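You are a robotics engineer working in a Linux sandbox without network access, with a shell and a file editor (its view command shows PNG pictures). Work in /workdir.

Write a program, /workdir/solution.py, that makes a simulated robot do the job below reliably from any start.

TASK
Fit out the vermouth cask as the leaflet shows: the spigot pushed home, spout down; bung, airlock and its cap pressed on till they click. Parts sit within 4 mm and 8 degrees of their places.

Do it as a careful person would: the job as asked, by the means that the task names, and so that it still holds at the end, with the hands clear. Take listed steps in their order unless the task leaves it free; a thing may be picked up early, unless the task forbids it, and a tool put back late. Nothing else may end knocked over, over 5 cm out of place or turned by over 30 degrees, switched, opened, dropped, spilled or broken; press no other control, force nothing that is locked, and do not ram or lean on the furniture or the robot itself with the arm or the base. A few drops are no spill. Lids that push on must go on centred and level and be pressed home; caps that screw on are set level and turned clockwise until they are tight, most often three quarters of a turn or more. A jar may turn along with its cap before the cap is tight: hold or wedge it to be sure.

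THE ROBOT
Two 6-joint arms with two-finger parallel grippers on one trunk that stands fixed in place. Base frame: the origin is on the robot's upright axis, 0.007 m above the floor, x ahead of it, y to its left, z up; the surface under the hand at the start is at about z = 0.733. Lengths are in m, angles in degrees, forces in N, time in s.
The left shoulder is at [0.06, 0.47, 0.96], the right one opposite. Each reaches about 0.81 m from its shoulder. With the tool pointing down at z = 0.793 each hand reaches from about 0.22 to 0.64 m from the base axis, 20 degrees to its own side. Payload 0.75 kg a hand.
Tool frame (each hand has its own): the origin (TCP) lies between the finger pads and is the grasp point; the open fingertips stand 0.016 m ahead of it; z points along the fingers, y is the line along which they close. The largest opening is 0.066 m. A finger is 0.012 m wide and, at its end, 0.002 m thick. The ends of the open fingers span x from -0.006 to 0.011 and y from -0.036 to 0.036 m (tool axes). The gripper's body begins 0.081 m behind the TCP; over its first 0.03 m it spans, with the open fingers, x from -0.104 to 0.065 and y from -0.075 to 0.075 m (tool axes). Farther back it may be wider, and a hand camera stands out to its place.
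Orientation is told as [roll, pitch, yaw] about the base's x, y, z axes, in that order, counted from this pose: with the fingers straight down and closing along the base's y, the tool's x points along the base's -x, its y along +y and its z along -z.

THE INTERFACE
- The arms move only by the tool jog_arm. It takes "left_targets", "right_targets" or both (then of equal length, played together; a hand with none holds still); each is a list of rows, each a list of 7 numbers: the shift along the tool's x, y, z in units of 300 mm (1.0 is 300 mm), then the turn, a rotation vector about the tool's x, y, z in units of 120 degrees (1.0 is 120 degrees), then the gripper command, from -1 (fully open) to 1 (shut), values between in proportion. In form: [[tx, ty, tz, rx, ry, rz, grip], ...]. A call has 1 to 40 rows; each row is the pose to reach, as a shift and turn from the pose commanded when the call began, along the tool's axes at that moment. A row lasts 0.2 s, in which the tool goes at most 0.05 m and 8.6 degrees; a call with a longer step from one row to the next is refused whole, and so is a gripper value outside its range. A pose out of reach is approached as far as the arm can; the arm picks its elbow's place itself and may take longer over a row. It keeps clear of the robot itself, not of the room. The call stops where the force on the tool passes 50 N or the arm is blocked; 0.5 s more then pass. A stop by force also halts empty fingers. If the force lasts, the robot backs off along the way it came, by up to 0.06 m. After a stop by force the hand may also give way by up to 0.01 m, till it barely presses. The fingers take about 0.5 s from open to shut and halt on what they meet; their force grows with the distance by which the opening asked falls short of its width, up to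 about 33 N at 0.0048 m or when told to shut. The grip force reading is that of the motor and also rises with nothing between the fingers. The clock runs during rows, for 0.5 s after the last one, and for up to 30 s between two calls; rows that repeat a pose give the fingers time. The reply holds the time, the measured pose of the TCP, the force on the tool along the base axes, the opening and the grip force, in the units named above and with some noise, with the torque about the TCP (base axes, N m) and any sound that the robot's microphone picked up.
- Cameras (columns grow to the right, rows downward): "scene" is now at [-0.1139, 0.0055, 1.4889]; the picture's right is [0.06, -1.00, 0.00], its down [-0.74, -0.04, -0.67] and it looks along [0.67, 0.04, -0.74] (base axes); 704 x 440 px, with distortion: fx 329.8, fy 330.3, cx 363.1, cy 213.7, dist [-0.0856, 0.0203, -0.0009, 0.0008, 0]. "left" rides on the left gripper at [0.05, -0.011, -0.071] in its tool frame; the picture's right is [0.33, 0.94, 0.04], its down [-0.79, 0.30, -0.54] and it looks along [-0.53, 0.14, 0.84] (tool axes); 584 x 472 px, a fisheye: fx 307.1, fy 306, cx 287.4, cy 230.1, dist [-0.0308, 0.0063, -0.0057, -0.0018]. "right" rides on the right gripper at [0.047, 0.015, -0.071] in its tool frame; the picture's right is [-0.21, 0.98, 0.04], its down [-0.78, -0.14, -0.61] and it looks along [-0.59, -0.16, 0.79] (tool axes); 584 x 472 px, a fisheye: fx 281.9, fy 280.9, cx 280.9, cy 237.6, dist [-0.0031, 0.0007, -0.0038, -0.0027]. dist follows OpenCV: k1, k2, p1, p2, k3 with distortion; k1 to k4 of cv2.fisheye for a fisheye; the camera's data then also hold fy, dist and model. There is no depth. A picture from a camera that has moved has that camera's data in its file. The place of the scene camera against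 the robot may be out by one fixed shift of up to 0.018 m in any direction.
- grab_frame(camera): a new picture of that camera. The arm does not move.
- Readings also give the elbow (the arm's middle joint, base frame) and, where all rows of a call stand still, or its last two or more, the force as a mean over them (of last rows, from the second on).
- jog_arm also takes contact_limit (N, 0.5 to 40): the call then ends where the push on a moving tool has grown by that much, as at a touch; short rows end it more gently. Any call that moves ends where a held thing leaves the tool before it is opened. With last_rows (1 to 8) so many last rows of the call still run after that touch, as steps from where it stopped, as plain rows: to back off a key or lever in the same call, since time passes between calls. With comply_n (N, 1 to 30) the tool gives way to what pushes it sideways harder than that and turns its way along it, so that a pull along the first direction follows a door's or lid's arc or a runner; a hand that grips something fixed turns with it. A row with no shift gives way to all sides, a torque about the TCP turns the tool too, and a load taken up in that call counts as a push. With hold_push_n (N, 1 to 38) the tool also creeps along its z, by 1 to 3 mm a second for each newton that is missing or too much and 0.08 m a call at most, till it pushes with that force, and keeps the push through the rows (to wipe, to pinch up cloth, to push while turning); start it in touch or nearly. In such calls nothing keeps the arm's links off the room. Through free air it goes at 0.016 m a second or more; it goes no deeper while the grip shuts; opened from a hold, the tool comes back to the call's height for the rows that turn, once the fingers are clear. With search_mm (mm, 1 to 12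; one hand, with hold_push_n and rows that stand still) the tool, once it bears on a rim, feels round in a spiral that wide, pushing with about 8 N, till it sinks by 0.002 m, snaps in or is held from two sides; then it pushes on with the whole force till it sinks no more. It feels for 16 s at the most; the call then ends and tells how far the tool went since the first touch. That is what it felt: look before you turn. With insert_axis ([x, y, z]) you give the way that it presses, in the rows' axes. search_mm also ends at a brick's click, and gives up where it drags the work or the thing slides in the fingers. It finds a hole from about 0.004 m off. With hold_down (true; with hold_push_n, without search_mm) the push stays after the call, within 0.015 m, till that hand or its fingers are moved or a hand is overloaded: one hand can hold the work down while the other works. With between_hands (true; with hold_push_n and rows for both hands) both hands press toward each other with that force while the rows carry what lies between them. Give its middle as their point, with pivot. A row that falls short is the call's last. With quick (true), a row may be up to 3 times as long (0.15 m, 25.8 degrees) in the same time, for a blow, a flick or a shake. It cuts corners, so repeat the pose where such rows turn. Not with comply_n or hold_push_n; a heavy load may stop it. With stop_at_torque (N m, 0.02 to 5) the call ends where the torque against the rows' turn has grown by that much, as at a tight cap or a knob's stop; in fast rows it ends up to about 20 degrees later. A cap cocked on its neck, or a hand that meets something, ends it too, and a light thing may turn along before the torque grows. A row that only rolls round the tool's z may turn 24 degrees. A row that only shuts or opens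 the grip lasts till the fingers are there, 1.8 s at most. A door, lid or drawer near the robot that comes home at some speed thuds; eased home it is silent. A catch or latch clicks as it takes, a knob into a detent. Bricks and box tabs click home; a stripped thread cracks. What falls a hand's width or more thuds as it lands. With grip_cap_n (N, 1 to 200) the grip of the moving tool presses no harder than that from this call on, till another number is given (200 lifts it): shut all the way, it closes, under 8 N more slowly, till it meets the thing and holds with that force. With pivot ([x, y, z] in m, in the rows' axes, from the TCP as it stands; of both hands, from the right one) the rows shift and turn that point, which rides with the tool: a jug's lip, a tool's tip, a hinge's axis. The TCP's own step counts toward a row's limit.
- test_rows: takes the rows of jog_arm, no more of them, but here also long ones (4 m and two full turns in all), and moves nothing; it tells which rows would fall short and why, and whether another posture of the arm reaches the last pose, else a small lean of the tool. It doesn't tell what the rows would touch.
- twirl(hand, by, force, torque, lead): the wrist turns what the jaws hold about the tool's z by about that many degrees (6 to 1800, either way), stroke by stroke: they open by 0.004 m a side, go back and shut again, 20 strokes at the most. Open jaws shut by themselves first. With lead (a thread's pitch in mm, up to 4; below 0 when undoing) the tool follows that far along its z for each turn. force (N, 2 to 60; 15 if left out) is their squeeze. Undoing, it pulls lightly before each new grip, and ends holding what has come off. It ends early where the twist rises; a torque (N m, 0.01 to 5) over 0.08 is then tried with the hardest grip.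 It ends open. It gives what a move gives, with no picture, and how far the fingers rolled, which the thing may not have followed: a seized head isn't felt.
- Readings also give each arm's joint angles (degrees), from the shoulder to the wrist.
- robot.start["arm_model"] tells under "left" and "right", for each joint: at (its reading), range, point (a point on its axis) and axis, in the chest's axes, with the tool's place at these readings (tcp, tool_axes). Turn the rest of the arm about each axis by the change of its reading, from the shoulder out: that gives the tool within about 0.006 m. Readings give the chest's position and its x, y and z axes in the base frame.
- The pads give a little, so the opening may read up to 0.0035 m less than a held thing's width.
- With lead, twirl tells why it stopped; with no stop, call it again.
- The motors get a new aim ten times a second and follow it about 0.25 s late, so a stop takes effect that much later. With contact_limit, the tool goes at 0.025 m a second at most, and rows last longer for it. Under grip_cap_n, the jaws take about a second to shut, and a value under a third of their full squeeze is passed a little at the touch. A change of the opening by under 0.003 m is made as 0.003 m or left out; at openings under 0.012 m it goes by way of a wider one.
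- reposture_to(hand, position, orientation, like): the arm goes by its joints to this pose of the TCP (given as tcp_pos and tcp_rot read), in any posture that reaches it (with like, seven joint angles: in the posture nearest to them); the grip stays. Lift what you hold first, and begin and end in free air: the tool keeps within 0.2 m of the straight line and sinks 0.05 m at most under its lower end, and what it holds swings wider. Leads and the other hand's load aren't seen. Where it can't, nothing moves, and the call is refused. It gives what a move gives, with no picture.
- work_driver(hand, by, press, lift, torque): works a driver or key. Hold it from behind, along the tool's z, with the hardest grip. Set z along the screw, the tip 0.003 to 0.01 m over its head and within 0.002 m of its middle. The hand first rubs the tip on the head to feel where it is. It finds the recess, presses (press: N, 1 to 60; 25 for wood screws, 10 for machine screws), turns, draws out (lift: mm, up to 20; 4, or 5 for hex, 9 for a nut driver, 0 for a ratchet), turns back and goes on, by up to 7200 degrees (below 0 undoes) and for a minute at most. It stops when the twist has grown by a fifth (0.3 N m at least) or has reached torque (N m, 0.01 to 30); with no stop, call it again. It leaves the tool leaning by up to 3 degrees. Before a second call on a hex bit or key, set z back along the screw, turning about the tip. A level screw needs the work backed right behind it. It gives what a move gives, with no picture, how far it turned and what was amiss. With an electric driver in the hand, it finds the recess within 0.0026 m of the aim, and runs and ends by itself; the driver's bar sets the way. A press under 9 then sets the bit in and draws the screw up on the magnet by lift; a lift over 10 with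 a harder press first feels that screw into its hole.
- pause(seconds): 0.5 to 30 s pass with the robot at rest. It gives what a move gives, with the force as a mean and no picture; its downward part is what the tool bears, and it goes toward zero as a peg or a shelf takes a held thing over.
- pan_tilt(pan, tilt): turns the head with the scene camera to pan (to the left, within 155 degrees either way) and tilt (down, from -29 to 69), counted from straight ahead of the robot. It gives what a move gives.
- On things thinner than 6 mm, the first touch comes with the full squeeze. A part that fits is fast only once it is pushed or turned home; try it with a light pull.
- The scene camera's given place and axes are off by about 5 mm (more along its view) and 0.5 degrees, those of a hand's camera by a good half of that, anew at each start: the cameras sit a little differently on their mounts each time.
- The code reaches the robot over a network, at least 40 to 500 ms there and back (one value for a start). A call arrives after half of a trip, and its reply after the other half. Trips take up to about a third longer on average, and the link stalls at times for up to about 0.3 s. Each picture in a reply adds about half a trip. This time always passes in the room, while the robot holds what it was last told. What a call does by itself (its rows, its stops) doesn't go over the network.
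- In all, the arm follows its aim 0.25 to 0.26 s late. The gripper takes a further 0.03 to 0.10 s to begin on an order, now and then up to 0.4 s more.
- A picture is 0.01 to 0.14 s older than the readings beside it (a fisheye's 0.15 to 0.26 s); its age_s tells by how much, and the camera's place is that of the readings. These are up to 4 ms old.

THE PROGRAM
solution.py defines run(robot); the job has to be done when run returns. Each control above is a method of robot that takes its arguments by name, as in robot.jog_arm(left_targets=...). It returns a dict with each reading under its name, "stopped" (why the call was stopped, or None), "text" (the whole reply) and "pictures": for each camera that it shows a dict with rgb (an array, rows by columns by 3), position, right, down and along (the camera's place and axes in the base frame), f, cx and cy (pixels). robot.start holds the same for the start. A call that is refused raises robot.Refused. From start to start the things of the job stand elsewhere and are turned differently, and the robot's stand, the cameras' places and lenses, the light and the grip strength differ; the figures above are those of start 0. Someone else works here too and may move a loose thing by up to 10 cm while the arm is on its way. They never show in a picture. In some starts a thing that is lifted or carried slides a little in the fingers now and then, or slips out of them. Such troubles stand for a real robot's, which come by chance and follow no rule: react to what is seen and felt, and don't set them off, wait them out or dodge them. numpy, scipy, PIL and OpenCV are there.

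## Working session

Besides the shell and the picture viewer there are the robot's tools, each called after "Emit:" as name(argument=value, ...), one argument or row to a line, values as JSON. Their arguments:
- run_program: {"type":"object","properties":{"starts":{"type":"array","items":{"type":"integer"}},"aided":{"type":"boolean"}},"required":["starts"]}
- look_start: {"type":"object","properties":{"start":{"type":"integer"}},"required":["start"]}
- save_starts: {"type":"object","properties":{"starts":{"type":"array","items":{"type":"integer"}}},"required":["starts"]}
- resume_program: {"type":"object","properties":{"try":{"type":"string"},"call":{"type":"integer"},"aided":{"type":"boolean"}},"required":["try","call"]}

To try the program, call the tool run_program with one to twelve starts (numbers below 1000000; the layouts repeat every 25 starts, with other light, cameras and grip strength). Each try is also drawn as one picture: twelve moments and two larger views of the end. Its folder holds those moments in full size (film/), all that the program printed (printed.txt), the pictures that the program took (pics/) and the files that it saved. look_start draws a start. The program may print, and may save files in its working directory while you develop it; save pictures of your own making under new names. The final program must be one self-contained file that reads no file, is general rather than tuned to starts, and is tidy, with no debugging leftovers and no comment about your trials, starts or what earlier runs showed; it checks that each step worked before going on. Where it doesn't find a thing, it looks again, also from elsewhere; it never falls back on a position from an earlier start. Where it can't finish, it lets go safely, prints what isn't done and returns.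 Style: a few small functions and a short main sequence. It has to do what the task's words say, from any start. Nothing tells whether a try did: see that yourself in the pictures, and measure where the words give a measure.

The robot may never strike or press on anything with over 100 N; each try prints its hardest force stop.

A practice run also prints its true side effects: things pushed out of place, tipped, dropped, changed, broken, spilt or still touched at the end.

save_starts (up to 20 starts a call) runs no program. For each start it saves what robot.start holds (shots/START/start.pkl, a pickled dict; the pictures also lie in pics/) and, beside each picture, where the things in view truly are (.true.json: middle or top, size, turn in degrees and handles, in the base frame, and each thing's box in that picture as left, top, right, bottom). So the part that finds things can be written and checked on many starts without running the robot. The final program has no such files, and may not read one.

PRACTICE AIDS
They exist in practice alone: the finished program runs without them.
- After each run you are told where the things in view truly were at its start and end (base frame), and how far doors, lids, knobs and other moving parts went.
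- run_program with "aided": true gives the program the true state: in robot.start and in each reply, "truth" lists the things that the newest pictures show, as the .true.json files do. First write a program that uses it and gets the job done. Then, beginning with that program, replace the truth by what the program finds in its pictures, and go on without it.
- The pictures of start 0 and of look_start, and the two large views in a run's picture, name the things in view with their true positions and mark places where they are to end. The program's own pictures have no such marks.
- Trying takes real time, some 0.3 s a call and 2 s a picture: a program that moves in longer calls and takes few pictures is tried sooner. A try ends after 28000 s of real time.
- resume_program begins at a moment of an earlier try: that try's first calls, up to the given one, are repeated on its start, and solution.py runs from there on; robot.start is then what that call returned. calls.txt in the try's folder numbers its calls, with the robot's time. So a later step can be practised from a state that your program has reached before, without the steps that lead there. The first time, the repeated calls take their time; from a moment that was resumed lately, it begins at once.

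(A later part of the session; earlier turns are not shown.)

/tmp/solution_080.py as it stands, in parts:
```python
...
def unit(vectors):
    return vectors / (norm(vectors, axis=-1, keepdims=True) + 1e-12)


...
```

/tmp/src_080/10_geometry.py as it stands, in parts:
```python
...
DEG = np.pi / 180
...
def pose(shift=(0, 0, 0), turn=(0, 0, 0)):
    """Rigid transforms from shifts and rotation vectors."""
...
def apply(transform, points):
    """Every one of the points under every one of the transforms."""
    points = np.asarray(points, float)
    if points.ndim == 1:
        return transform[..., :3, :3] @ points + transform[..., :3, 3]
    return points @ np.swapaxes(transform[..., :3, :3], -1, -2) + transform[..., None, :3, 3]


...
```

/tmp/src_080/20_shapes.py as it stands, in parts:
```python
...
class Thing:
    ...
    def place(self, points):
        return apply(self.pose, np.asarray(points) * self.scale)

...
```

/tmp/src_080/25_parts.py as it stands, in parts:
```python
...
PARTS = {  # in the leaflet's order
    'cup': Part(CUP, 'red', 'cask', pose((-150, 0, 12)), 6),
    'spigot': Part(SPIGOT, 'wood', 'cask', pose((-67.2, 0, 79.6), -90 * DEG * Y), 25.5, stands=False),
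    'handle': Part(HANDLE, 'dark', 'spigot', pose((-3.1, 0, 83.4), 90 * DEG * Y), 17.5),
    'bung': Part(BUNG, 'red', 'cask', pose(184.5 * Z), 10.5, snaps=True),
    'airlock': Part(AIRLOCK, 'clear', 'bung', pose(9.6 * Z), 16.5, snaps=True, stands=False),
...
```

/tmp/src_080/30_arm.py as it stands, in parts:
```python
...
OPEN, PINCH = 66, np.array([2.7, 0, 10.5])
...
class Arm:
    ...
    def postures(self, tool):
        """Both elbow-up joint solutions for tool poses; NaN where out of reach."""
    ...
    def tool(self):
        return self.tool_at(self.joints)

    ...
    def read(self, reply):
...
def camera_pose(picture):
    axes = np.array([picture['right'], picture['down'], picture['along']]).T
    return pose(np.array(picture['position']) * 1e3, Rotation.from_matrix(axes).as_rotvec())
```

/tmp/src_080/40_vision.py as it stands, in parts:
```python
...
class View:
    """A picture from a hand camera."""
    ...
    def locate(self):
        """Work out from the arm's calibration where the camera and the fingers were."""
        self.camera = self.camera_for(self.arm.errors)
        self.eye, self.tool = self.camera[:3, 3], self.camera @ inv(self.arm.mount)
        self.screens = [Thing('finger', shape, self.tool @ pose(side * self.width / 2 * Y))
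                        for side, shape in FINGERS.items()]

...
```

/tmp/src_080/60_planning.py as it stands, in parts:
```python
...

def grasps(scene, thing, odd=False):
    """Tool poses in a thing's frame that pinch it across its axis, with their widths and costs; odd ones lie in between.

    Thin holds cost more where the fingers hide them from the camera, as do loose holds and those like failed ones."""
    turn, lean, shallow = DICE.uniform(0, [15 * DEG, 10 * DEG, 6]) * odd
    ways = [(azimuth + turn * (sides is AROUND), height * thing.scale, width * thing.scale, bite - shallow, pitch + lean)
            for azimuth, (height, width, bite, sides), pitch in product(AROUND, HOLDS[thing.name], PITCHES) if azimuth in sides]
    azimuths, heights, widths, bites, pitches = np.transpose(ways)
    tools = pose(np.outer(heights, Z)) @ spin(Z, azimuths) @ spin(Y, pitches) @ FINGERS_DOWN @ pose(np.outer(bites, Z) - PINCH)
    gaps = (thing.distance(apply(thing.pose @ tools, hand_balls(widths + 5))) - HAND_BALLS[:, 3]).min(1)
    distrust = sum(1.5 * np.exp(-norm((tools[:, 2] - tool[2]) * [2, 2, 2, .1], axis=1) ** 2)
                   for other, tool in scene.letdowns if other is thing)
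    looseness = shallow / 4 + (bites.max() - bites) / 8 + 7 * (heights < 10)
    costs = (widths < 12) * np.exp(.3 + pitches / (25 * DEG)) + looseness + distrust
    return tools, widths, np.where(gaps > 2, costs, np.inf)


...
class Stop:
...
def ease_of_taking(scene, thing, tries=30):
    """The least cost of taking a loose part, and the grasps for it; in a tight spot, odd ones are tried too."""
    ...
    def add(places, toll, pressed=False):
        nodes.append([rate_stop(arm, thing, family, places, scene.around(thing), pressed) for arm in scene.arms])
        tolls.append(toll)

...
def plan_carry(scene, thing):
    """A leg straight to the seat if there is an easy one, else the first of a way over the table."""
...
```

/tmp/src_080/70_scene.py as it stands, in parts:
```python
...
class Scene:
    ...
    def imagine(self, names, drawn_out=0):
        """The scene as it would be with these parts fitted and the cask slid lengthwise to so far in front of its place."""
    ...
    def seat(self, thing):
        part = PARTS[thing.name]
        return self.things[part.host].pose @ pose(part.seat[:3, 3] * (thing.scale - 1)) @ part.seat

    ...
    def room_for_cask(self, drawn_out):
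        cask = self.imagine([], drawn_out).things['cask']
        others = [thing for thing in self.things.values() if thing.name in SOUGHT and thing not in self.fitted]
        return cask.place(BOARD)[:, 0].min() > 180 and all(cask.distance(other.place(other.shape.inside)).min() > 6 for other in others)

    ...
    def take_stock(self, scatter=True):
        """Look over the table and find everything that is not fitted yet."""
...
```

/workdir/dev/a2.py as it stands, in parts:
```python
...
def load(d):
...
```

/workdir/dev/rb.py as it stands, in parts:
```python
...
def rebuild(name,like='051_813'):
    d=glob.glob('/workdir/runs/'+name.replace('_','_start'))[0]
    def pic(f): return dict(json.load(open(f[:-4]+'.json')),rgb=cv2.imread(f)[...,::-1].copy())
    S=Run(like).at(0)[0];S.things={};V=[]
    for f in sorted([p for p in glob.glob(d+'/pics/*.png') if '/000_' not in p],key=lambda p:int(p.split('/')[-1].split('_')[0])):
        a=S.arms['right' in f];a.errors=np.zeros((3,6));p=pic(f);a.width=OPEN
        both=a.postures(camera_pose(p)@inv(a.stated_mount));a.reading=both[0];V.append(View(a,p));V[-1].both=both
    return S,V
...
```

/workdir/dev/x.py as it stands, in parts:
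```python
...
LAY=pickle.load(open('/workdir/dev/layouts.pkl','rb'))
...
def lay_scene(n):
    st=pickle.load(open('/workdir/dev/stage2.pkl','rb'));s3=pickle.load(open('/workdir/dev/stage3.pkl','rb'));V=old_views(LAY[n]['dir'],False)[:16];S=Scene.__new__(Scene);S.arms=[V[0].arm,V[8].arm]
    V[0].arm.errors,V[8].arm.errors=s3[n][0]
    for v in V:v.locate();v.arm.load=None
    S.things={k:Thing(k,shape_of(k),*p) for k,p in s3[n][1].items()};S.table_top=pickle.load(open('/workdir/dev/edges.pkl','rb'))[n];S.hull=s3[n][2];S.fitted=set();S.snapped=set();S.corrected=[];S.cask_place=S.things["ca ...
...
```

```bash
cd /workdir; sed -n 266,462p solution.py; sed -n 836,851p solution.py; cat dev/stress.py; cat dev/mock.py; nproc
```

```text
JOINT_AXES = np.array([Z, Y, Y, Z, Y, Z])
LINKS = np.array([0 * Z, 0 * Z, 59.55 * X + 300 * Z, 300 * Z, 0 * Z, 199.7 * Z])
JOINT_RANGE = np.array([[-172, -100, 22, -172, -101, -172], [172, 68, 174, 172, 122, 172]]) * DEG
STIFFNESS = np.array([43, 230, 280, 78, 90, 10]) * 1e3
WEIGHTS = [(1, (40, 0, 204), 8), (2, (0, 0, 188), 7), (5, (-10, 0, -130), 9)]
FINGERS_DOWN = spin(Y, np.pi)
OPEN, PINCH = 66, np.array([2.7, 0, 10.5])
FINGER = np.r_[box((-2, 7.5), (0, 2), [16.5]), box((-20, 22.5), [4], [-32]), box((-20, 21), [27.5], [-37]),
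               box((-23, 29), (5, 26.5), [-70])]
FINGERS = {side: Shape(FINGER * [1, side, 1]) for side in (1, -1)}


def chain(base, joints):
    """The frame after each joint; the last one is the tool's."""
    frames = [base]
    for index, (link, axis) in enumerate(zip(LINKS, JOINT_AXES)):
        frames.append(frames[-1] @ pose(link, joints[..., index, None] * axis))
    return frames[1:]


class Arm:
    """One arm, in its true joint angles: the readings plus the calibrated offsets."""

    def __init__(self, robot, side):
        self.robot, self.side = robot, side
        self.sign = 1 if side == 'left' else -1
        self.shoulder = np.array([60, 470 * self.sign, 960.])
        self.errors, self.heading, self.grip = np.zeros((3, 6)), np.zeros(6), OPEN
        self.load, self.grasp, self.last_touched = None, None, None
        self.read(robot.start)
        self.stated_mount = inv(self.stated) @ camera_pose(robot.start['pictures'][side])
        self.reset_aim()

    def tool_at(self, joints):
        return chain(self.base, joints)[-1]

    def stated_at(self, readings):
        return chain(pose(self.shoulder), readings)[-1]

    def postures(self, tool):
        """Both elbow-up joint solutions for tool poses; NaN where out of reach."""
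        upper, lower, hand = norm(LINKS[[2, 3, 5]], axis=1)
        crank = np.arctan2(LINKS[2, 0], LINKS[2, 2])
        tool = inv(self.base) @ tool
        x, y, z = np.moveaxis(apply(tool, -hand * Z), -1, 0)
        cosine = (x * x + y * y + z * z - upper ** 2 - lower ** 2) / (2 * upper * lower)
        bend, waist = np.arccos(np.clip(cosine, -1, 1)), np.arctan2(y, x)
        lean = np.arctan2(np.hypot(x, y), z) - np.arctan2(lower * np.sin(bend), upper + lower * cosine)
        wrist = spin(Y, -lean - bend) @ spin(Z, -waist) @ tool
        both = np.array([np.stack([waist, lean - crank, bend + crank,
                                   np.arctan2(flip * wrist[..., 1, 2], flip * wrist[..., 0, 2]),
                                   flip * np.arccos(np.clip(wrist[..., 2, 2], -1, 1)),
                                   np.arctan2(flip * wrist[..., 2, 1], -flip * wrist[..., 2, 0])], -1)
                         for flip in (1, -1)])
        return np.where(np.abs(cosine)[..., None] < 1, both, np.nan)

    def solve(self, tools):
        """Joint angles along a run of tool poses that begins near the present posture."""
        path = [self.joints]
        for options in np.swapaxes(self.postures(np.asarray(tools)), 0, 1):
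            if np.isnan(options).any():
                raise Setback('the way is out of reach')
            path.append(options[norm(options - path[-1], axis=1).argmin()])
        return np.array(path[1:])

    def torques(self, joints, link, point, force):
        """The joint torques of a force that acts at a point of a link."""
        frames = np.array(chain(self.base, joints))
        axes = np.einsum('nij,nj->ni', frames[:, :3, :3], JOINT_AXES)
        levers = apply(frames[link], point) - frames[:, :3, 3]
        return np.cross(axes, levers) @ force * (np.arange(6) <= link)

    def lag(self, joints):
        """How far the aim must lead each joint against weight and friction."""
        load = sum(self.torques(joints, link, point, -weight * Z) for link, point, weight in WEIGHTS) / 1e3
        friction = np.array([.15, .4, .38, .15, .2, .15]) + np.array([0, .1, 0, 0, 0, 0]) * np.abs(load)
        sag = np.array([0, .14, 0, 0, 0, 0]) + np.array([0, .16, .085, .7, .5, 0]) * load
        return (self.heading * friction - sag) * DEG

    @property
    def joints(self):
        return self.reading + self.offset

    @property
    def tool(self):
        return self.tool_at(self.joints)

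    @property
    def mount(self):
        return self.stated_mount @ nudge(self.errors[2])

    @property
    def base(self):
        return pose(self.shoulder) @ nudge(self.errors[0])

    @property
    def offset(self):
        return self.errors[1]

    def ask(self, control, **arguments):
        try:
            reply = getattr(self.robot, control)(**arguments)
        except self.robot.Refused as reason:
            raise Setback(reason) from None
        if self.last_touched and re.search('^heard.*(snap|click)', reply['text'], re.MULTILINE):
            self.last_touched.snapped = True
        return reply

    def read(self, reply):
        turn = Rotation.from_euler('xyz', reply[self.side + '_tcp_rot'], degrees=True).as_rotvec()
        self.stated = pose(np.array(reply[self.side + '_tcp_pos']) * 1e3, turn) @ FINGERS_DOWN
        angles = np.array(reply[self.side + '_joint angles']) * DEG
        angles[::2] *= -self.sign
        self.reading = self.sharpen(np.delete(angles, 2), self.stated)
        self.width = reply[self.side + '_gripper_width'] * 1e3
        if self.load:
            self.load.pose = self.tool @ self.grasp

    def sharpen(self, joints, tool):
        """Refine rounded joint readings by the finer reading of the tool's pose."""
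        here, scale = inv(self.stated_at(joints)), np.repeat([1, 1 / DEG], 3)
        slope = twist(here @ self.stated_at(joints + 1e-5 * np.eye(6))) * scale * 1e5
        return joints + np.linalg.solve(slope @ slope.T + np.eye(6) / DEG ** 2, slope @ (twist(here @ tool) * scale))

    def reset_aim(self):
        """Hold the present posture by an absolute command, so that the commanded pose is known."""
        self.heading = np.zeros(6)
        aim = self.aim_for(self.joints)
        tool, like = self.stated_at(aim), np.insert(aim, 2, 0) / DEG
        like[::2] *= -self.sign
        turn = Rotation.from_matrix((tool @ FINGERS_DOWN)[:3, :3]).as_euler('xyz', degrees=True)
        self.read(self.ask('reposture_to', hand=self.side, position=(tool[:3, 3] / 1e3).tolist(),
                           orientation=turn.tolist(), like=like.tolist()))
        self.aim = aim

    def aim_for(self, joints, force=0 * Z, point=0 * Z):
        """The command that holds a posture while a point of the tool pushes with a force."""
        return joints - self.offset + self.lag(joints) + self.torques(joints, 5, point, force) / STIFFNESS

    def follow(self, path):
        """Move through joint postures."""
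        aims, self.goal = [self.aim], self.joints
        for joints in path:
            self.heading = np.clip(self.heading + (joints - self.goal) / (.15 * DEG), -1, 1)
            aims += self.steps(aims[-1], self.aim_for(joints))
            self.goal = joints
        self.play(aims[1:])
        if norm((self.tool - self.tool_at(self.goal))[:3, 3]) > 25:
            self.reset_aim()
            raise Setback(f'the {self.side} arm fell short')

    def steps(self, start, end):
        """Aims from start to end, close enough together to be rows."""
        for count in range(1, 200):
            aims = np.linspace(start, end, count + 1)
            tools = self.stated_at(aims)
            way = twist(inv(tools[:-1]) @ tools[1:])
            if norm(way[:, :3], axis=1).max() < 40 and norm(way[:, 3:], axis=1).max() < 8 * DEG \
                    and np.abs(end - start).max() < 10 * DEG * count:
                return list(aims[1:])

    def play(self, aims):
        """Send the arm through these aims, as far as it can reach them, and let it come to rest."""
        aims = np.array(aims + aims[-1:] * 2)
        for batch in np.array_split(aims, len(aims) // 22 + 1):
            rows = twist(inv(self.stated_at(self.aim)) @ self.stated_at(batch)) / np.repeat([300, 120 * DEG], 3)
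            rows = np.c_[rows, np.full(len(rows), 1 - 2 * self.grip / OPEN)]
            reply = self.ask('jog_arm', **{self.side + '_targets': rows.tolist()})
            self.read(reply)
            self.aim = self.reading if reply['stopped'] else batch[-1]
            if reply['stopped']:
                self.reset_aim()
                raise Setback(reply['stopped'])
            if 'out of reach' in reply['text']:
                return self.reset_aim()

    def line(self, tool, step=15):
        self.follow(self.solve(glide(self.tool, tool, step)))

    def settle(self, tool, within=1.5):
        """Go straight to a pose, and correct until the readings agree with it."""
        self.line(tool, 10)
        for _ in range(3):
            if norm(twist(inv(tool) @ self.tool) * np.repeat([1, 40], 3)) < within:
                break
            self.line(tool)

    def push(self, force, point=0 * Z):
        """Bear with a force on whatever keeps this point of the tool from its last goal."""
        self.heading = np.zeros(6)
        self.play(self.steps(self.aim, self.aim_for(self.goal, force, point)))

    def set_grip(self, width):
        self.grip = min(width, OPEN)
        self.play([self.aim])



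def find_leaflet(spots, views, cask):
    """The leaflet is the leaning plane that holds most of the landmarks."""
    level = cask.pose[2, 3]
    spots = spots[(np.abs(spots - [650, 100, level + 150]) < [400, 700, 140]).all(1) & (cask.distance(spots) > 10)]
    turns = pose(level * Z) @ spin(Z, np.arange(-180, 0) * DEG)
    across, back, up = np.moveaxis(apply(inv(turns), spots), -1, 0)
    feet = back - up * np.tan(30 * DEG)
    counts = np.array([np.histogram(row, np.arange(0, 1200, 8))[0] for row in feet])
    turn, foot = np.unravel_index(counts.argmax(), counts.shape)
    middle = np.percentile(across[turn, feet[turn] // 8 == foot], [10, 90]).mean()
    options = [Thing('leaflet', LEAFLET, turns[turn] @ pose((middle + aside, 8 * foot + 6, 0))) for aside in range(-90, 91, 30)]
    return best_fit(options, views, [cask], (50, 50, 0, 0, 0, 2, .1), least=.25)


# stress.py a b : mock runs with shuffled parts (seeds a..b)
from mock import *
import mock
def shuffle(seed):
    def prep(S):
        R=np.random.default_rng(seed);names=list(PARTS);spots=[S.things[n].middle for n in names];level=S.things['table'].pose[2,3]
        placed=[PLATFORM]+[t for n,t in S.things.items() if n not in PARTS and n!='table'];note=[]
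        for n,i in zip(names,R.permutation(7)):
            t=S.things[n];st=sorted(stances(t),key=lambda s:round(abs(s[2,2]-PARTS[n].stands)))
            k=R.integers(len(st)) if R.random()<(.5 if n=='spigot' else .12*(seed<1000)) else 0
            for sp in np.linspace(25,120,200):
                t.pose=pose((*(spots[i][:2]+R.normal(0,sp,2)),level),R.uniform(0,6.3)*Z)@st[k]
                if overhang(t.middle,S.hull)<10 and min(o.distance(t.place(t.shape.corners)).min() for o in placed)>15: break
            placed.append(t)
            if k: note.append('%s%s'%(n[:3],st[k][2,:3].round(1)))
        S.note='seed %d '%seed+' '.join(note);prep.S=S
    return prep
def one(seed):
    L=sorted(LAY);p=shuffle(seed)
    import io,contextlib;buf=io.StringIO()
    with contextlib.redirect_stdout(buf):
        try: job(L[seed%len(L)],p)
        except Exception: print('CRASH',traceback.format_exc()[-400:])
    print(p.S.note,'::',buf.getvalue().strip(),flush=True)
if __name__=='__main__':
    a=[int(v) for v in sys.argv[1:]];Pool(2).map(one,range(*a) if len(a)==2 else a,1)
# kinematic dry run of the skills on the stored layouts
from x import *
import x,traceback
from multiprocessing import Pool
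def job(n,prep=None):
    S,V=lay_scene(n);log=[];cur={'t':None}
    if prep: prep(S)
    def follow(a,path):
        path=np.array(path);things=[t for t in S.around(a.load) if t is not cur['t']]
        g=clearance(a,path,a.width,things).min()
        if g<0: log.append('GAP%.0f'%g)
        if (path<JOINT_RANGE[0]-4*DEG).any() or (path>JOINT_RANGE[1]+4*DEG).any(): log.append('RANGE')
        if np.abs(np.diff(np.r_[[a.joints],path],axis=0)).max()>25*DEG: log.append('JUMP')
        a.reading=path[-1]-a.offset;a.goal=path[-1]
        if a.load: a.load.pose=a.tool@a.grasp
    def set_grip(a,w):
        a.grip=min(w,OPEN);a.width=a.grip if w else cur['w']
    Arm.follow=follow;Arm.reset_aim=lambda a:0;Arm.set_grip=set_grip;Arm.look=lambda a:None;Scene.watch=lambda *a,**k:0;Scene.spot_cask=lambda s,v,**k:s.things['cask'].pose
    def push(a,f,p=0): (a.last_touched or copy(PLATFORM)).snapped=a.last_touched and a.last_touched.name in PRESSES
    Arm.push=push
    def take_(S,thing,stop):
        if cur['t'] is not thing: log.append('| '+thing.name[:3])
        cur['t']=thing;cur['w']=stop.width;T=thing.pose@stop.tool;log.append('%s%.0f/%.0f'%(stop.arm.side[0].upper(),stop.cost,np.arccos(-T[2,2]*.99999)/DEG));take0(S,thing,stop)
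    def wrap(f,c):
        def g(scene,thing,stop):
            T=stop.place@stop.tool;log.append('%s%.0f'%(c,stop.cost)+('e%.0f'%(stop.lifted[2]/DEG) if c=='>' and PARTS[thing.name].snaps and stop.lifted[2]<55*DEG else ''));f(scene,thing,stop)
        return g
    def shift_(S,t,fam,place,*a):
        leg=shift0(S,t,fam,place,*a)
        if t.name=='cask':
            log.append('[want %.0f'%(inv(t.pose)@place)[0,3]+(' %s got %.0f cost %.1f+%.1f tilt %.0f h %.0f x%.0f]'%(leg[0].arm.side,(inv(t.pose)@leg[1].place)[0,3],leg[0].cost,leg[1].cost,np.arccos(-leg[0].tool[2,2]*.99999)/DEG,apply(leg[0].tool,16.5*Z)[2],np.sign(leg[0].tool[2,0])) if leg else ' NONE]'))
        return leg
    x.plan_shift=shift_;x.take=take_;x.insert=wrap(insert0,'>');x.set_down=wrap(down0,'_')
    for a in S.arms: a.last_touched=None;a.grip=OPEN;a.reading=a.postures(pose((300,400*a.sign,1070))@FINGERS_DOWN)[0]
    t0=time.time()
    try: assemble(S)
    except Setback as e: log.append('FAIL '+str(e))
    print('%2d'%n,*log,'%.0fs'%(time.time()-t0),flush=True)
shift0=plan_shift;take0,insert0,down0=take,insert,set_down
if __name__=='__main__': Pool(2).map(job,[int(a) for a in sys.argv[1:]] or sorted(LAY),1)
2
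```

Emit:
save_starts(
  starts=[1208],
)

```text
shots/1208: start.pkl, pics/000_scene.true.json, pics/000_right.true.json, pics/000_left.true.json
```

```bash
cd /workdir/dev; cat > r1208.py <<'E'
from rb import *
S,V=rebuild('080_1208')
st=pickle.load(open('/workdir/shots/1208/start.pkl','rb'))
for a in S.arms:
    a.load=None;a.read(st);a.stated_mount=inv(a.stated)@camera_pose(st['pictures'][a.side]);a.errors=np.zeros((3,6));a.width=OPEN
W=[]
names=sorted([p.split('/')[-1] for p in glob.glob('/workdir/runs/080_start1208/pics/*.png') if '/000_' not in p]);k=names.index('252_left.png')
for v in V[:16]+V[k:k+16]:
    a=v.arm;a.reading=a.postures(camera_pose(v.picture)@inv(a.stated_mount))[0];W.append(View(a,v.picture))
V=W
S.fitted=set();S.corrected=[];S.letdowns=[]
S.survey=lambda s:V[:16]
S.take_stock(False);del S.survey
for n,t in S.things.items():print(n,t.pose[:3,3],t.pose[:3,2],t.scale)
pickle.dump(S,open('/tmp/s1208a.pkl','wb'))
for n in('cup','spigot','handle','bung'):
    t=S.things[n];t.pose=S.seat(t);S.fitted.add(t)
t.snapped=True
for v in V:v.locate()
S.survey=lambda s:V[16:]
S.take_stock();del S.survey
for n,t in S.things.items():print(n,t.pose[:3,3],t.pose[:3,2],t.middle)
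pickle.dump(S,open('/tmp/s1208b.pkl','wb'))
t=S.things['airlock'];print(ease_of_taking(S,t)[0])
try:print(plan_carry(S,t)[0].cost)
except Setback as e:print(e)
E
time python r1208.py
```

```text
cask [454.3 205.1 737.9] [ 0. -0.  1.] 1.0724692289139839
leaflet [592.1 296.4 737.4] [-0.  0.  1.] 0.9761627509448529
table [  0.    0.  737.9] [0. 0. 1.] 1
block [ 498.2 -108.8  760.8] [ 0. -0. -1.] 1.0724692289139839
rest [417.4 382.8 737.4] [-0. -0.  1.] 1.0724692289139839
cup [323.9 413.1 736.8] [-0. -0.  1.] 1.0724692289139839
spigot [551.8 471.1 750.6] [-0.8  0.6  0. ] 1.0724692289139839
handle [291.5 -92.3 737.8] [-0. -0.  1.] 1.0724692289139839
bung [ 432.9 -203.1  736.6] [-0.  0.  1.] 1.0724692289139839
float [372.2  71.7 737.7] [-0. -0.  1.] 1.0724692289139839
cap [ 368.1 -210.3  736.6] [-0.  0.  1.] 1.0724692289139839
airlock [616.7  56.7 757.8] [-0.6 -0.8 -0. ] 1.0724692289139839
cask [454.3 205.3 737.8] [-0. -0.  1.] [404.9 206.  842.7]
leaflet [592.1 296.4 737.4] [-0.  0.  1.] [667.  302.8 868.2]
table [  0.    0.  737.9] [0. 0. 1.] [500.    0.  712.9]
block [ 498.4 -108.6  760.4] [ 0. -0. -1.] [ 498.4 -108.6  748.6]
rest [417.4 382.8 737.5] [-0. -0.  1.] [417.4 382.8 759.1]
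cup [293.5 207.8 750.6] [-0. -0.  1.] [293.5 207.8 764.6]
spigot [382.2 206.4 823.1] [-1.  0. -0.] [330.3 207.2 814.9]
handle [292.8 207.8 819.8] [-0. -0.  1.] [292.8 207.8 840.9]
bung [454.2 205.3 935.7] [-0. -0.  1.] [454.2 205.3 949.7]
float [372.9  71.7 737.2] [-0.  0.  1.] [372.6  71.8 764.6]
cap [ 368.1 -210.4  736.4] [-0.  0.  1.] [ 368.  -210.4  750. ]
airlock [627.7  53.4 741.3] [ 0.9 -0.1  0.5] [658.1  48.5 758.7]
inf
no hand can take the airlock to its seat
real	6m34.705s
user	6m21.466s
sys	0m21.134s
```

```bash
cd /workdir/dev; for d in ../runs/0[4-8]*_start*; do n=${d##*start}; if [ $((n%25)) = 8 ]; then echo "$d: $(cut -c1-110 $d/printed.txt | uniq -c | tr '\n' '|' | cut -c1-330)"; fi; done; ps aux --sort=-%cpu | head -4 | cut -c1-160; cat > r1208b.py <<'E'
from x import *
def show(tag,S,st):
    T=st.place@st.tool;p=apply(st.tool,PINCH);q=st.arm.postures(T)[0]
    print(tag,st.arm.side,'cost %.1f'%st.cost,'pinch in part',p,'bite %.1f'%(p[:2]@st.tool[:2,2]),'z in part',st.tool[:3,2].round(2).tolist(),'z',T[:3,2].round(2).tolist(),'y',T[:3,1].round(2).tolist(),'elbow %.0f'%(q[2]/DEG),'at',st.place[:3,3],flush=True)
S=pickle.load(open('/tmp/s1208a.pkl','rb'));t=S.things['airlock'];t0=time.time()
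later=S.imagine(list(PARTS)[:4]);print('later',ease_of_taking(later,t,1)[0],{w:round(ease_of_taking(S.imagine([],w),t,3)[0],1) for w in range(0,91,15) if not w or S.room_for_cask(w)},time.time()-t0,flush=True)
for i in range(2):
    a,b,c=plan_carry(later,t);show('start',S,a);show('end',S,b);print(c,time.time()-t0)
S=pickle.load(open('/tmp/s1208b.pkl','rb'));t=S.things['airlock']
print({w:(S.room_for_cask(w),round(ease_of_taking(S.imagine(list(PARTS)[:4],w),t,5)[0],1)) for w in range(0,91,15)},time.time()-t0)
E
time python r1208b.py
```

```text
../runs/043_start708:       1 All parts are fitted.|      1 cupL > spiL > spiL hanL > bunR _ bunL > airL > floL > capR _ capL > hanL | fitted 7 | real 1494 cpu 198|
../runs/047_start808:       1 All parts are fitted.|
../runs/048_start733:       1 Looking again, because no hand can take the cup to its seat|      1 All parts are fitted.|      1 ! cupL > spiL > spiL hanL > bunR _ bunL > airL > floL > capR _ capL > hanL | fitted 6 | real 1265 cpu 215|
../runs/049_start783:       1 All parts are fitted.|      1 cupL > spiL > hanL > bunR _ bunL > airL > floL > capR _ capL > hanL | fitted 7 | real 1448 cpu 197|
../runs/058_start833:       1 Looking again, because stopped in row 10 (left hand): the held thing left the tool; the commanded pose is now |      1 All parts are fitted.|      1 cupL > spiL > spiL hanL > bunR _ bunL > airL > ! airL > floL > capR _ capL > hanL | fitted 7 | real 1820 cpu 2|
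../runs/059_start833:       1 Looking again, because the spigot is not where it should be|      1 Looking again, because stopped in row 14 (left hand): the held thing left the tool; the commanded pose is now |      1 All parts are fitted.|      1 cupL > spiL ! spiL > ! spiL > hanL > bunR _ bunL > airL > airL airL floL > capR _ capL > hanL | fitted 7 
../runs/059_start908:       1 All parts are fitted.|      1 cupL > spiL > spiL hanL > bunR _ bunL > airL > floL > capR _ capL > hanL | fitted 7 | real 1280 cpu 228|
../runs/060_start833:       1 All parts are fitted.|      1 airL floL > capR _ capL > hanL | fitted 7 | real 265 cpu 33|
../runs/064_start1008:       1 Looking again, because the cap is not where it should be|      1 All parts are fitted.|
../runs/069_start833:       1 All parts are fitted.|      1 airL floL > capR _ capL > hanL | fitted 7 | real 264 cpu 30|
../runs/074_start2008:       1 Looking again, because the cap is not where it should be|      1 All parts are fitted.|      1 cupL > spiL > spiL hanL > bunR _ bunL > airR _ airL > floL > floL capR ! capR _ capL > hanL | fitted 7 | real |
../runs/076_start1033:       1 All parts are fitted.|      1 cupL > spiL > spiL hanL > bunR _ ! bunL > airR _ airL > floL > capR _ capL > hanL | fitted 7 | real 1864 cpu 2|
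../runs/078_start1108:       5 Looking again, because the cask was not found|      1 Looking again, because stopped in row 8 (left hand): the held thing left the tool; the commanded pose is now t|      4 Looking again, because the cask was not found|      1 Looking again, because no hand can take the airlock to its seat|      1 Looking again, because 
../runs/079_start1108:       1 All parts are fitted.|      1 airR _ airL > floL > capR _ capL > hanL | fitted 7 | real 527 cpu 174|
../runs/080_start1208:       1 Looking again, because stopped in row 6 (left hand): the held thing left the tool; the commanded pose is now t|      8 Looking again, because no hand can take the airlock to its seat|
../runs/080_start1233:       1 All parts are fitted.|
USER       PID %CPU %MEM    VSZ   RSS TTY      STAT START   TIME COMMAND
agent    26223  6.6  0.0   5996  3472 ?        S    20:58   0:00 bash /dev/fd/3
root     21889  0.8  0.0      0     0 ?        I    13:54   3:34 [kdamond.0]
later 3.926327218705296 {0: np.float64(3.9), 15: np.float64(3.9), 30: np.float64(3.9), 45: np.float64(3.9), 60: np.float64(3.9), 75: np.float64(3.9)} 3.918069839477539
start left cost 6.1 pinch in part [-3.4 -1.4 56.5] bite -3.6 z in part [0.91, 0.38, -0.19] z [0.49, -0.17, -0.86] y [-0.66, 0.57, -0.49] elbow 36 at [616.7  56.7 757.8]
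end left cost 4.4 pinch in part [-1.4  3.4 56.5] bite -3.6 z in part [0.38, -0.91, -0.19] z [0.36, -0.91, -0.19] y [-0.93, -0.37, 0.0] elbow 124 at [454.5 205.1 946.1]
True 10.041149616241455
start left cost 7.0 pinch in part [-2.2 -1.  56.4] bite -2.3 z in part [0.88, 0.41, -0.24] z [0.54, -0.15, -0.83] y [-0.65, 0.55, -0.52] elbow 40 at [616.7  56.7 757.8]
end left cost 3.9 pinch in part [-1.   2.2 56.4] bite -2.3 z in part [0.41, -0.88, -0.24] z [0.39, -0.89, -0.24] y [-0.91, -0.41, 0.0] elbow 125 at [454.5 205.1 946.1]
True 24.06341791152954
{0: (True, np.float64(inf)), 15: (True, np.float64(inf)), 30: (True, np.float64(inf)), 45: (True, np.float64(inf)), 60: (True, np.float64(inf)), 75: (True, np.float64(inf)), 90: (np.False_, np.float64(inf))} 31.19036841392517
real	0m32.084s
user	0m19.349s
sys	0m10.541s
```

```bash
cd /workdir/runs/080_start1208/pics; python - <<'E'
import cv2,numpy as np
B=[('238_left',300,150,90),('262_left',135,85,45),('255_left',220,318,45),('286_right',380,315,45),('319_left',0,0,0),('322_left',0,0,0)]
out=[]
for n,x,y,h in B:
    im=cv2.imread(n+'.png')
    if h: im=im[y-h:y+h,x-h:x+h]
    out.append(cv2.resize(im,(450,450),interpolation=cv2.INTER_CUBIC))
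cv2.imwrite('/tmp/m2.png',np.vstack([np.hstack(out[:3]),np.hstack(out[3:])]))
E
```

```text
(no output)
```

View /tmp/m2.png

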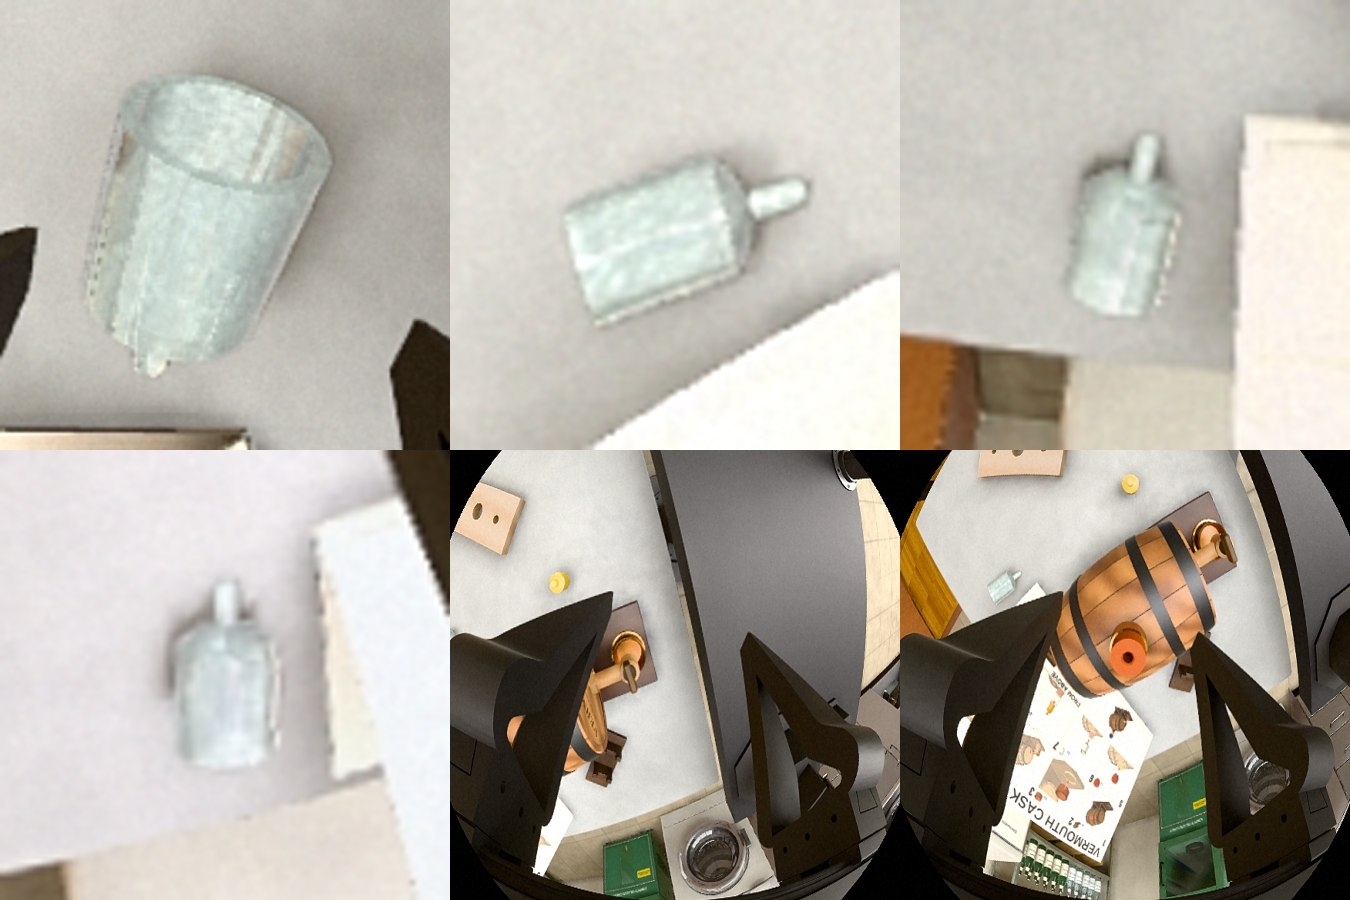

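```bash
cd /workdir/dev; cat > bite.py <<'E'
from x import *
import x,inspect as I
from multiprocessing import Pool
src=open('/workdir/src/60_planning.py').read();a=src.index('def grasps');g=src[a:src.index('\n\n\n',a)]
OLD='shallow / 4 + (bites.max() - bites) / 8';assert OLD in g
VAR=[OLD]+sys.argv[1:]
def one(n):
    S=pickle.load(open('/tmp/s1208a.pkl','rb')) if n>100 else lay_scene(n)[0];t=S.things['airlock'];L=S.imagine(list(PARTS)[:4]);out=[]
    for v in VAR:
        exec(g.replace(OLD,v),vars(x));x.DICE=np.random.default_rng(n)
        e=x.ease_of_taking(L,t,1)[0]
        try:
            s,d,c=x.plan_carry(L,t);p=apply(s.tool,PINCH);u=unit(s.tool[:2,2])
            out.append('ease %4.1f %s%s bite %4.1f cost %4.1f+%4.1f elb %3.0f'%(e,s.arm.side[0],'>' if c else '_',p[:2]@u,s.cost,d.cost,s.arm.postures(s.place@s.tool)[0][2]/DEG))
        except Setback: out.append('ease %4.1f none'%e+' '*30)
    print('%4d'%n,' | '.join(out),flush=True)
Pool(2).map(one,[1208,1209]+sorted(LAY),1)
E
time timeout 560 python bite.py 'shallow / 4 + (bites.max() - bites) * (1 + shallow) / 8'
```

```text
1209 ease  3.9 l> bite -3.4 cost  6.1+ 4.2 elb  37 | ease  3.9 r_ bite  6.1 cost  4.0+ 2.8 elb  43
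   0 ease  1.9 r> bite  0.0 cost  2.8+ 2.7 elb 124 | ease  1.9 r> bite  0.0 cost  2.8+ 2.7 elb 124
   1 ease  2.0 r> bite  0.0 cost  2.1+ 4.2 elb  71 | ease  2.0 r> bite  0.0 cost  2.1+ 4.2 elb  71
   2 ease  1.9 r> bite  0.0 cost  2.4+ 3.3 elb  96 | ease  1.9 r> bite  0.0 cost  2.4+ 3.3 elb  96
   3 ease  3.7 r> bite  0.0 cost  3.7+ 6.8 elb  52 | ease  3.7 r> bite  0.0 cost  3.7+ 6.8 elb  52
   4 ease  1.9 r> bite  0.0 cost  2.3+ 3.7 elb 132 | ease  1.9 r> bite  0.0 cost  2.3+ 3.7 elb 132
   5 ease  2.3 r> bite  0.0 cost  3.0+ 2.9 elb 131 | ease  2.3 r> bite  0.0 cost  3.0+ 2.9 elb 131
   6 ease  1.9 r> bite  6.9 cost  2.9+ 2.1 elb 101 | ease  1.9 r> bite  6.9 cost  2.9+ 2.1 elb 101
   7 ease  2.4 r> bite  6.9 cost  3.6+ 2.2 elb  61 | ease  2.4 r> bite  6.9 cost  3.6+ 2.2 elb  61
1208 ease  3.9 r_ bite  6.1 cost  4.0+ 2.8 elb  43 | ease  3.9 r_ bite  6.1 cost  4.0+ 2.8 elb  43
   9 ease  2.1 l> bite  0.0 cost  2.5+ 4.4 elb  58 | ease  2.1 l> bite  0.0 cost  2.5+ 4.4 elb  58
  10 ease  2.0 r> bite  0.0 cost  2.3+ 4.8 elb 129 | ease  2.0 r> bite  0.0 cost  2.3+ 4.8 elb 129
   8 ease  3.9 r_ bite  0.0 cost  3.9+ 2.6 elb  45 | ease  3.9 r_ bite  0.0 cost  3.9+ 2.6 elb  45
  12 ease  2.7 r> bite  0.0 cost  3.7+ 3.1 elb  88 | ease  2.7 r> bite  0.0 cost  3.7+ 3.1 elb  88
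  11 ease  inf l_ bite -1.0 cost  8.5+ 2.5 elb  39 | ease  inf l_ bite -1.0 cost  9.6+ 3.5 elb  39
  13 ease  1.9 r> bite  0.0 cost  1.9+ 6.1 elb  69 | ease  1.9 r> bite  0.0 cost  1.9+ 6.1 elb  69
  15 ease  1.9 l> bite  0.0 cost  2.6+ 3.5 elb  51 | ease  1.9 l> bite  0.0 cost  2.6+ 3.5 elb  51
  14 ease  4.2 r> bite -2.6 cost  4.4+ 3.6 elb  45 | ease  4.2 r> bite -0.4 cost  4.2+ 3.9 elb  42
  17 ease  2.0 r> bite  8.0 cost  2.9+ 3.7 elb  89 | ease  2.0 r> bite  8.0 cost  2.9+ 3.7 elb  89
  18 ease  1.9 r> bite  5.1 cost  3.2+ 1.3 elb  98 | ease  1.9 r> bite  5.1 cost  3.2+ 1.3 elb  98
  19 ease  1.9 r> bite  0.0 cost  2.2+ 3.6 elb 133 | ease  1.9 r> bite  0.0 cost  2.2+ 3.6 elb 133
  20 ease  1.9 r> bite  8.0 cost  2.7+ 3.2 elb  95 | ease  1.9 r> bite  8.0 cost  2.7+ 3.2 elb  95
  21 ease  1.9 r> bite  0.0 cost  2.1+ 4.2 elb 107 | ease  1.9 r> bite  0.0 cost  2.1+ 4.2 elb 107
  22 ease  1.9 r> bite  8.0 cost  2.4+ 4.2 elb  88 | ease  1.9 r> bite  8.0 cost  2.4+ 4.2 elb  88
  24 ease  1.9 r> bite  0.0 cost  2.8+ 2.8 elb 114 | ease  1.9 r> bite  0.0 cost  2.8+ 2.8 elb 114
  23 ease 59.8 r> bite -4.2 cost  5.9+ 5.0 elb  40 | ease 59.8 r> bite -2.7 cost  9.0+ 7.5 elb  36
real	3m45.548s
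user	5m26.568s
sys	0m50.687s
```

```bash
cd /workdir; sed -i 's|looseness = shallow / 4 + (bites.max() - bites) / 8 + 7|looseness = shallow / 4 + (bites.max() - bites) * (1 + shallow) / 8 + 7|' src/60_planning.py; dev/build.sh; diff solution.py /tmp/solution_080.py; cd dev; time timeout 550 python mock.py 11 23 8 14
```

```text
1571 solution.py
997c997
<     looseness = shallow / 4 + (bites.max() - bites) * (1 + shallow) / 8 + 7 * (heights < 10)
---
>     looseness = shallow / 4 + (bites.max() - bites) / 8 + 7 * (heights < 10)
11 [want -30 left got -30 cost 0.5+0.5 tilt 0 h 182 x-1] | cas L0/0 | air L3/22 _2 [want 29 left got 29 cost 2.6+2.6 tilt 30 h 69 x-1] | cup L1/10 >1 | spi L3/17 >1 L4/52 L1/18 | han R1/20 >1 | bun R2/50 >5e46 | air L3/21 >3 | flo L2/20 >3 | cap R3/60 >6e51 37s
23 | air R10/30 _7 | cup R1/20 >2 | spi L2/19 >1 L4/61 | han R1/20 >2 | bun R3/50 >3 | air R2/21 >3 | flo R2/50 >4 | cap L1/40 >2 55s
14 | cup L1/10 >1 | spi L1/19 >2 L2/31 | han R2/20 _3 L6/49 >3 | bun R1/20 >2 | air R5/19 >4 | flo R2/40 >4 | cap R1/30 >2 55s
 8 | cup L1/10 >1 | spi L1/9 >2 L2/20 | han L2/20 >2 | bun R1/0 _1 L1/10 >1 | air R4/41 _3 L3/31 >2 | flo L2/20 >3 | cap R1/0 _1 L1/20 >1 78s
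real	1m56.456s
user	3m32.138s
sys	0m10.670s
```

```bash
cd /workdir; cp solution.py /tmp/solution_082.py; rm -rf /tmp/src_082; cp -r src /tmp/src_082
```

```text
(no output)
```

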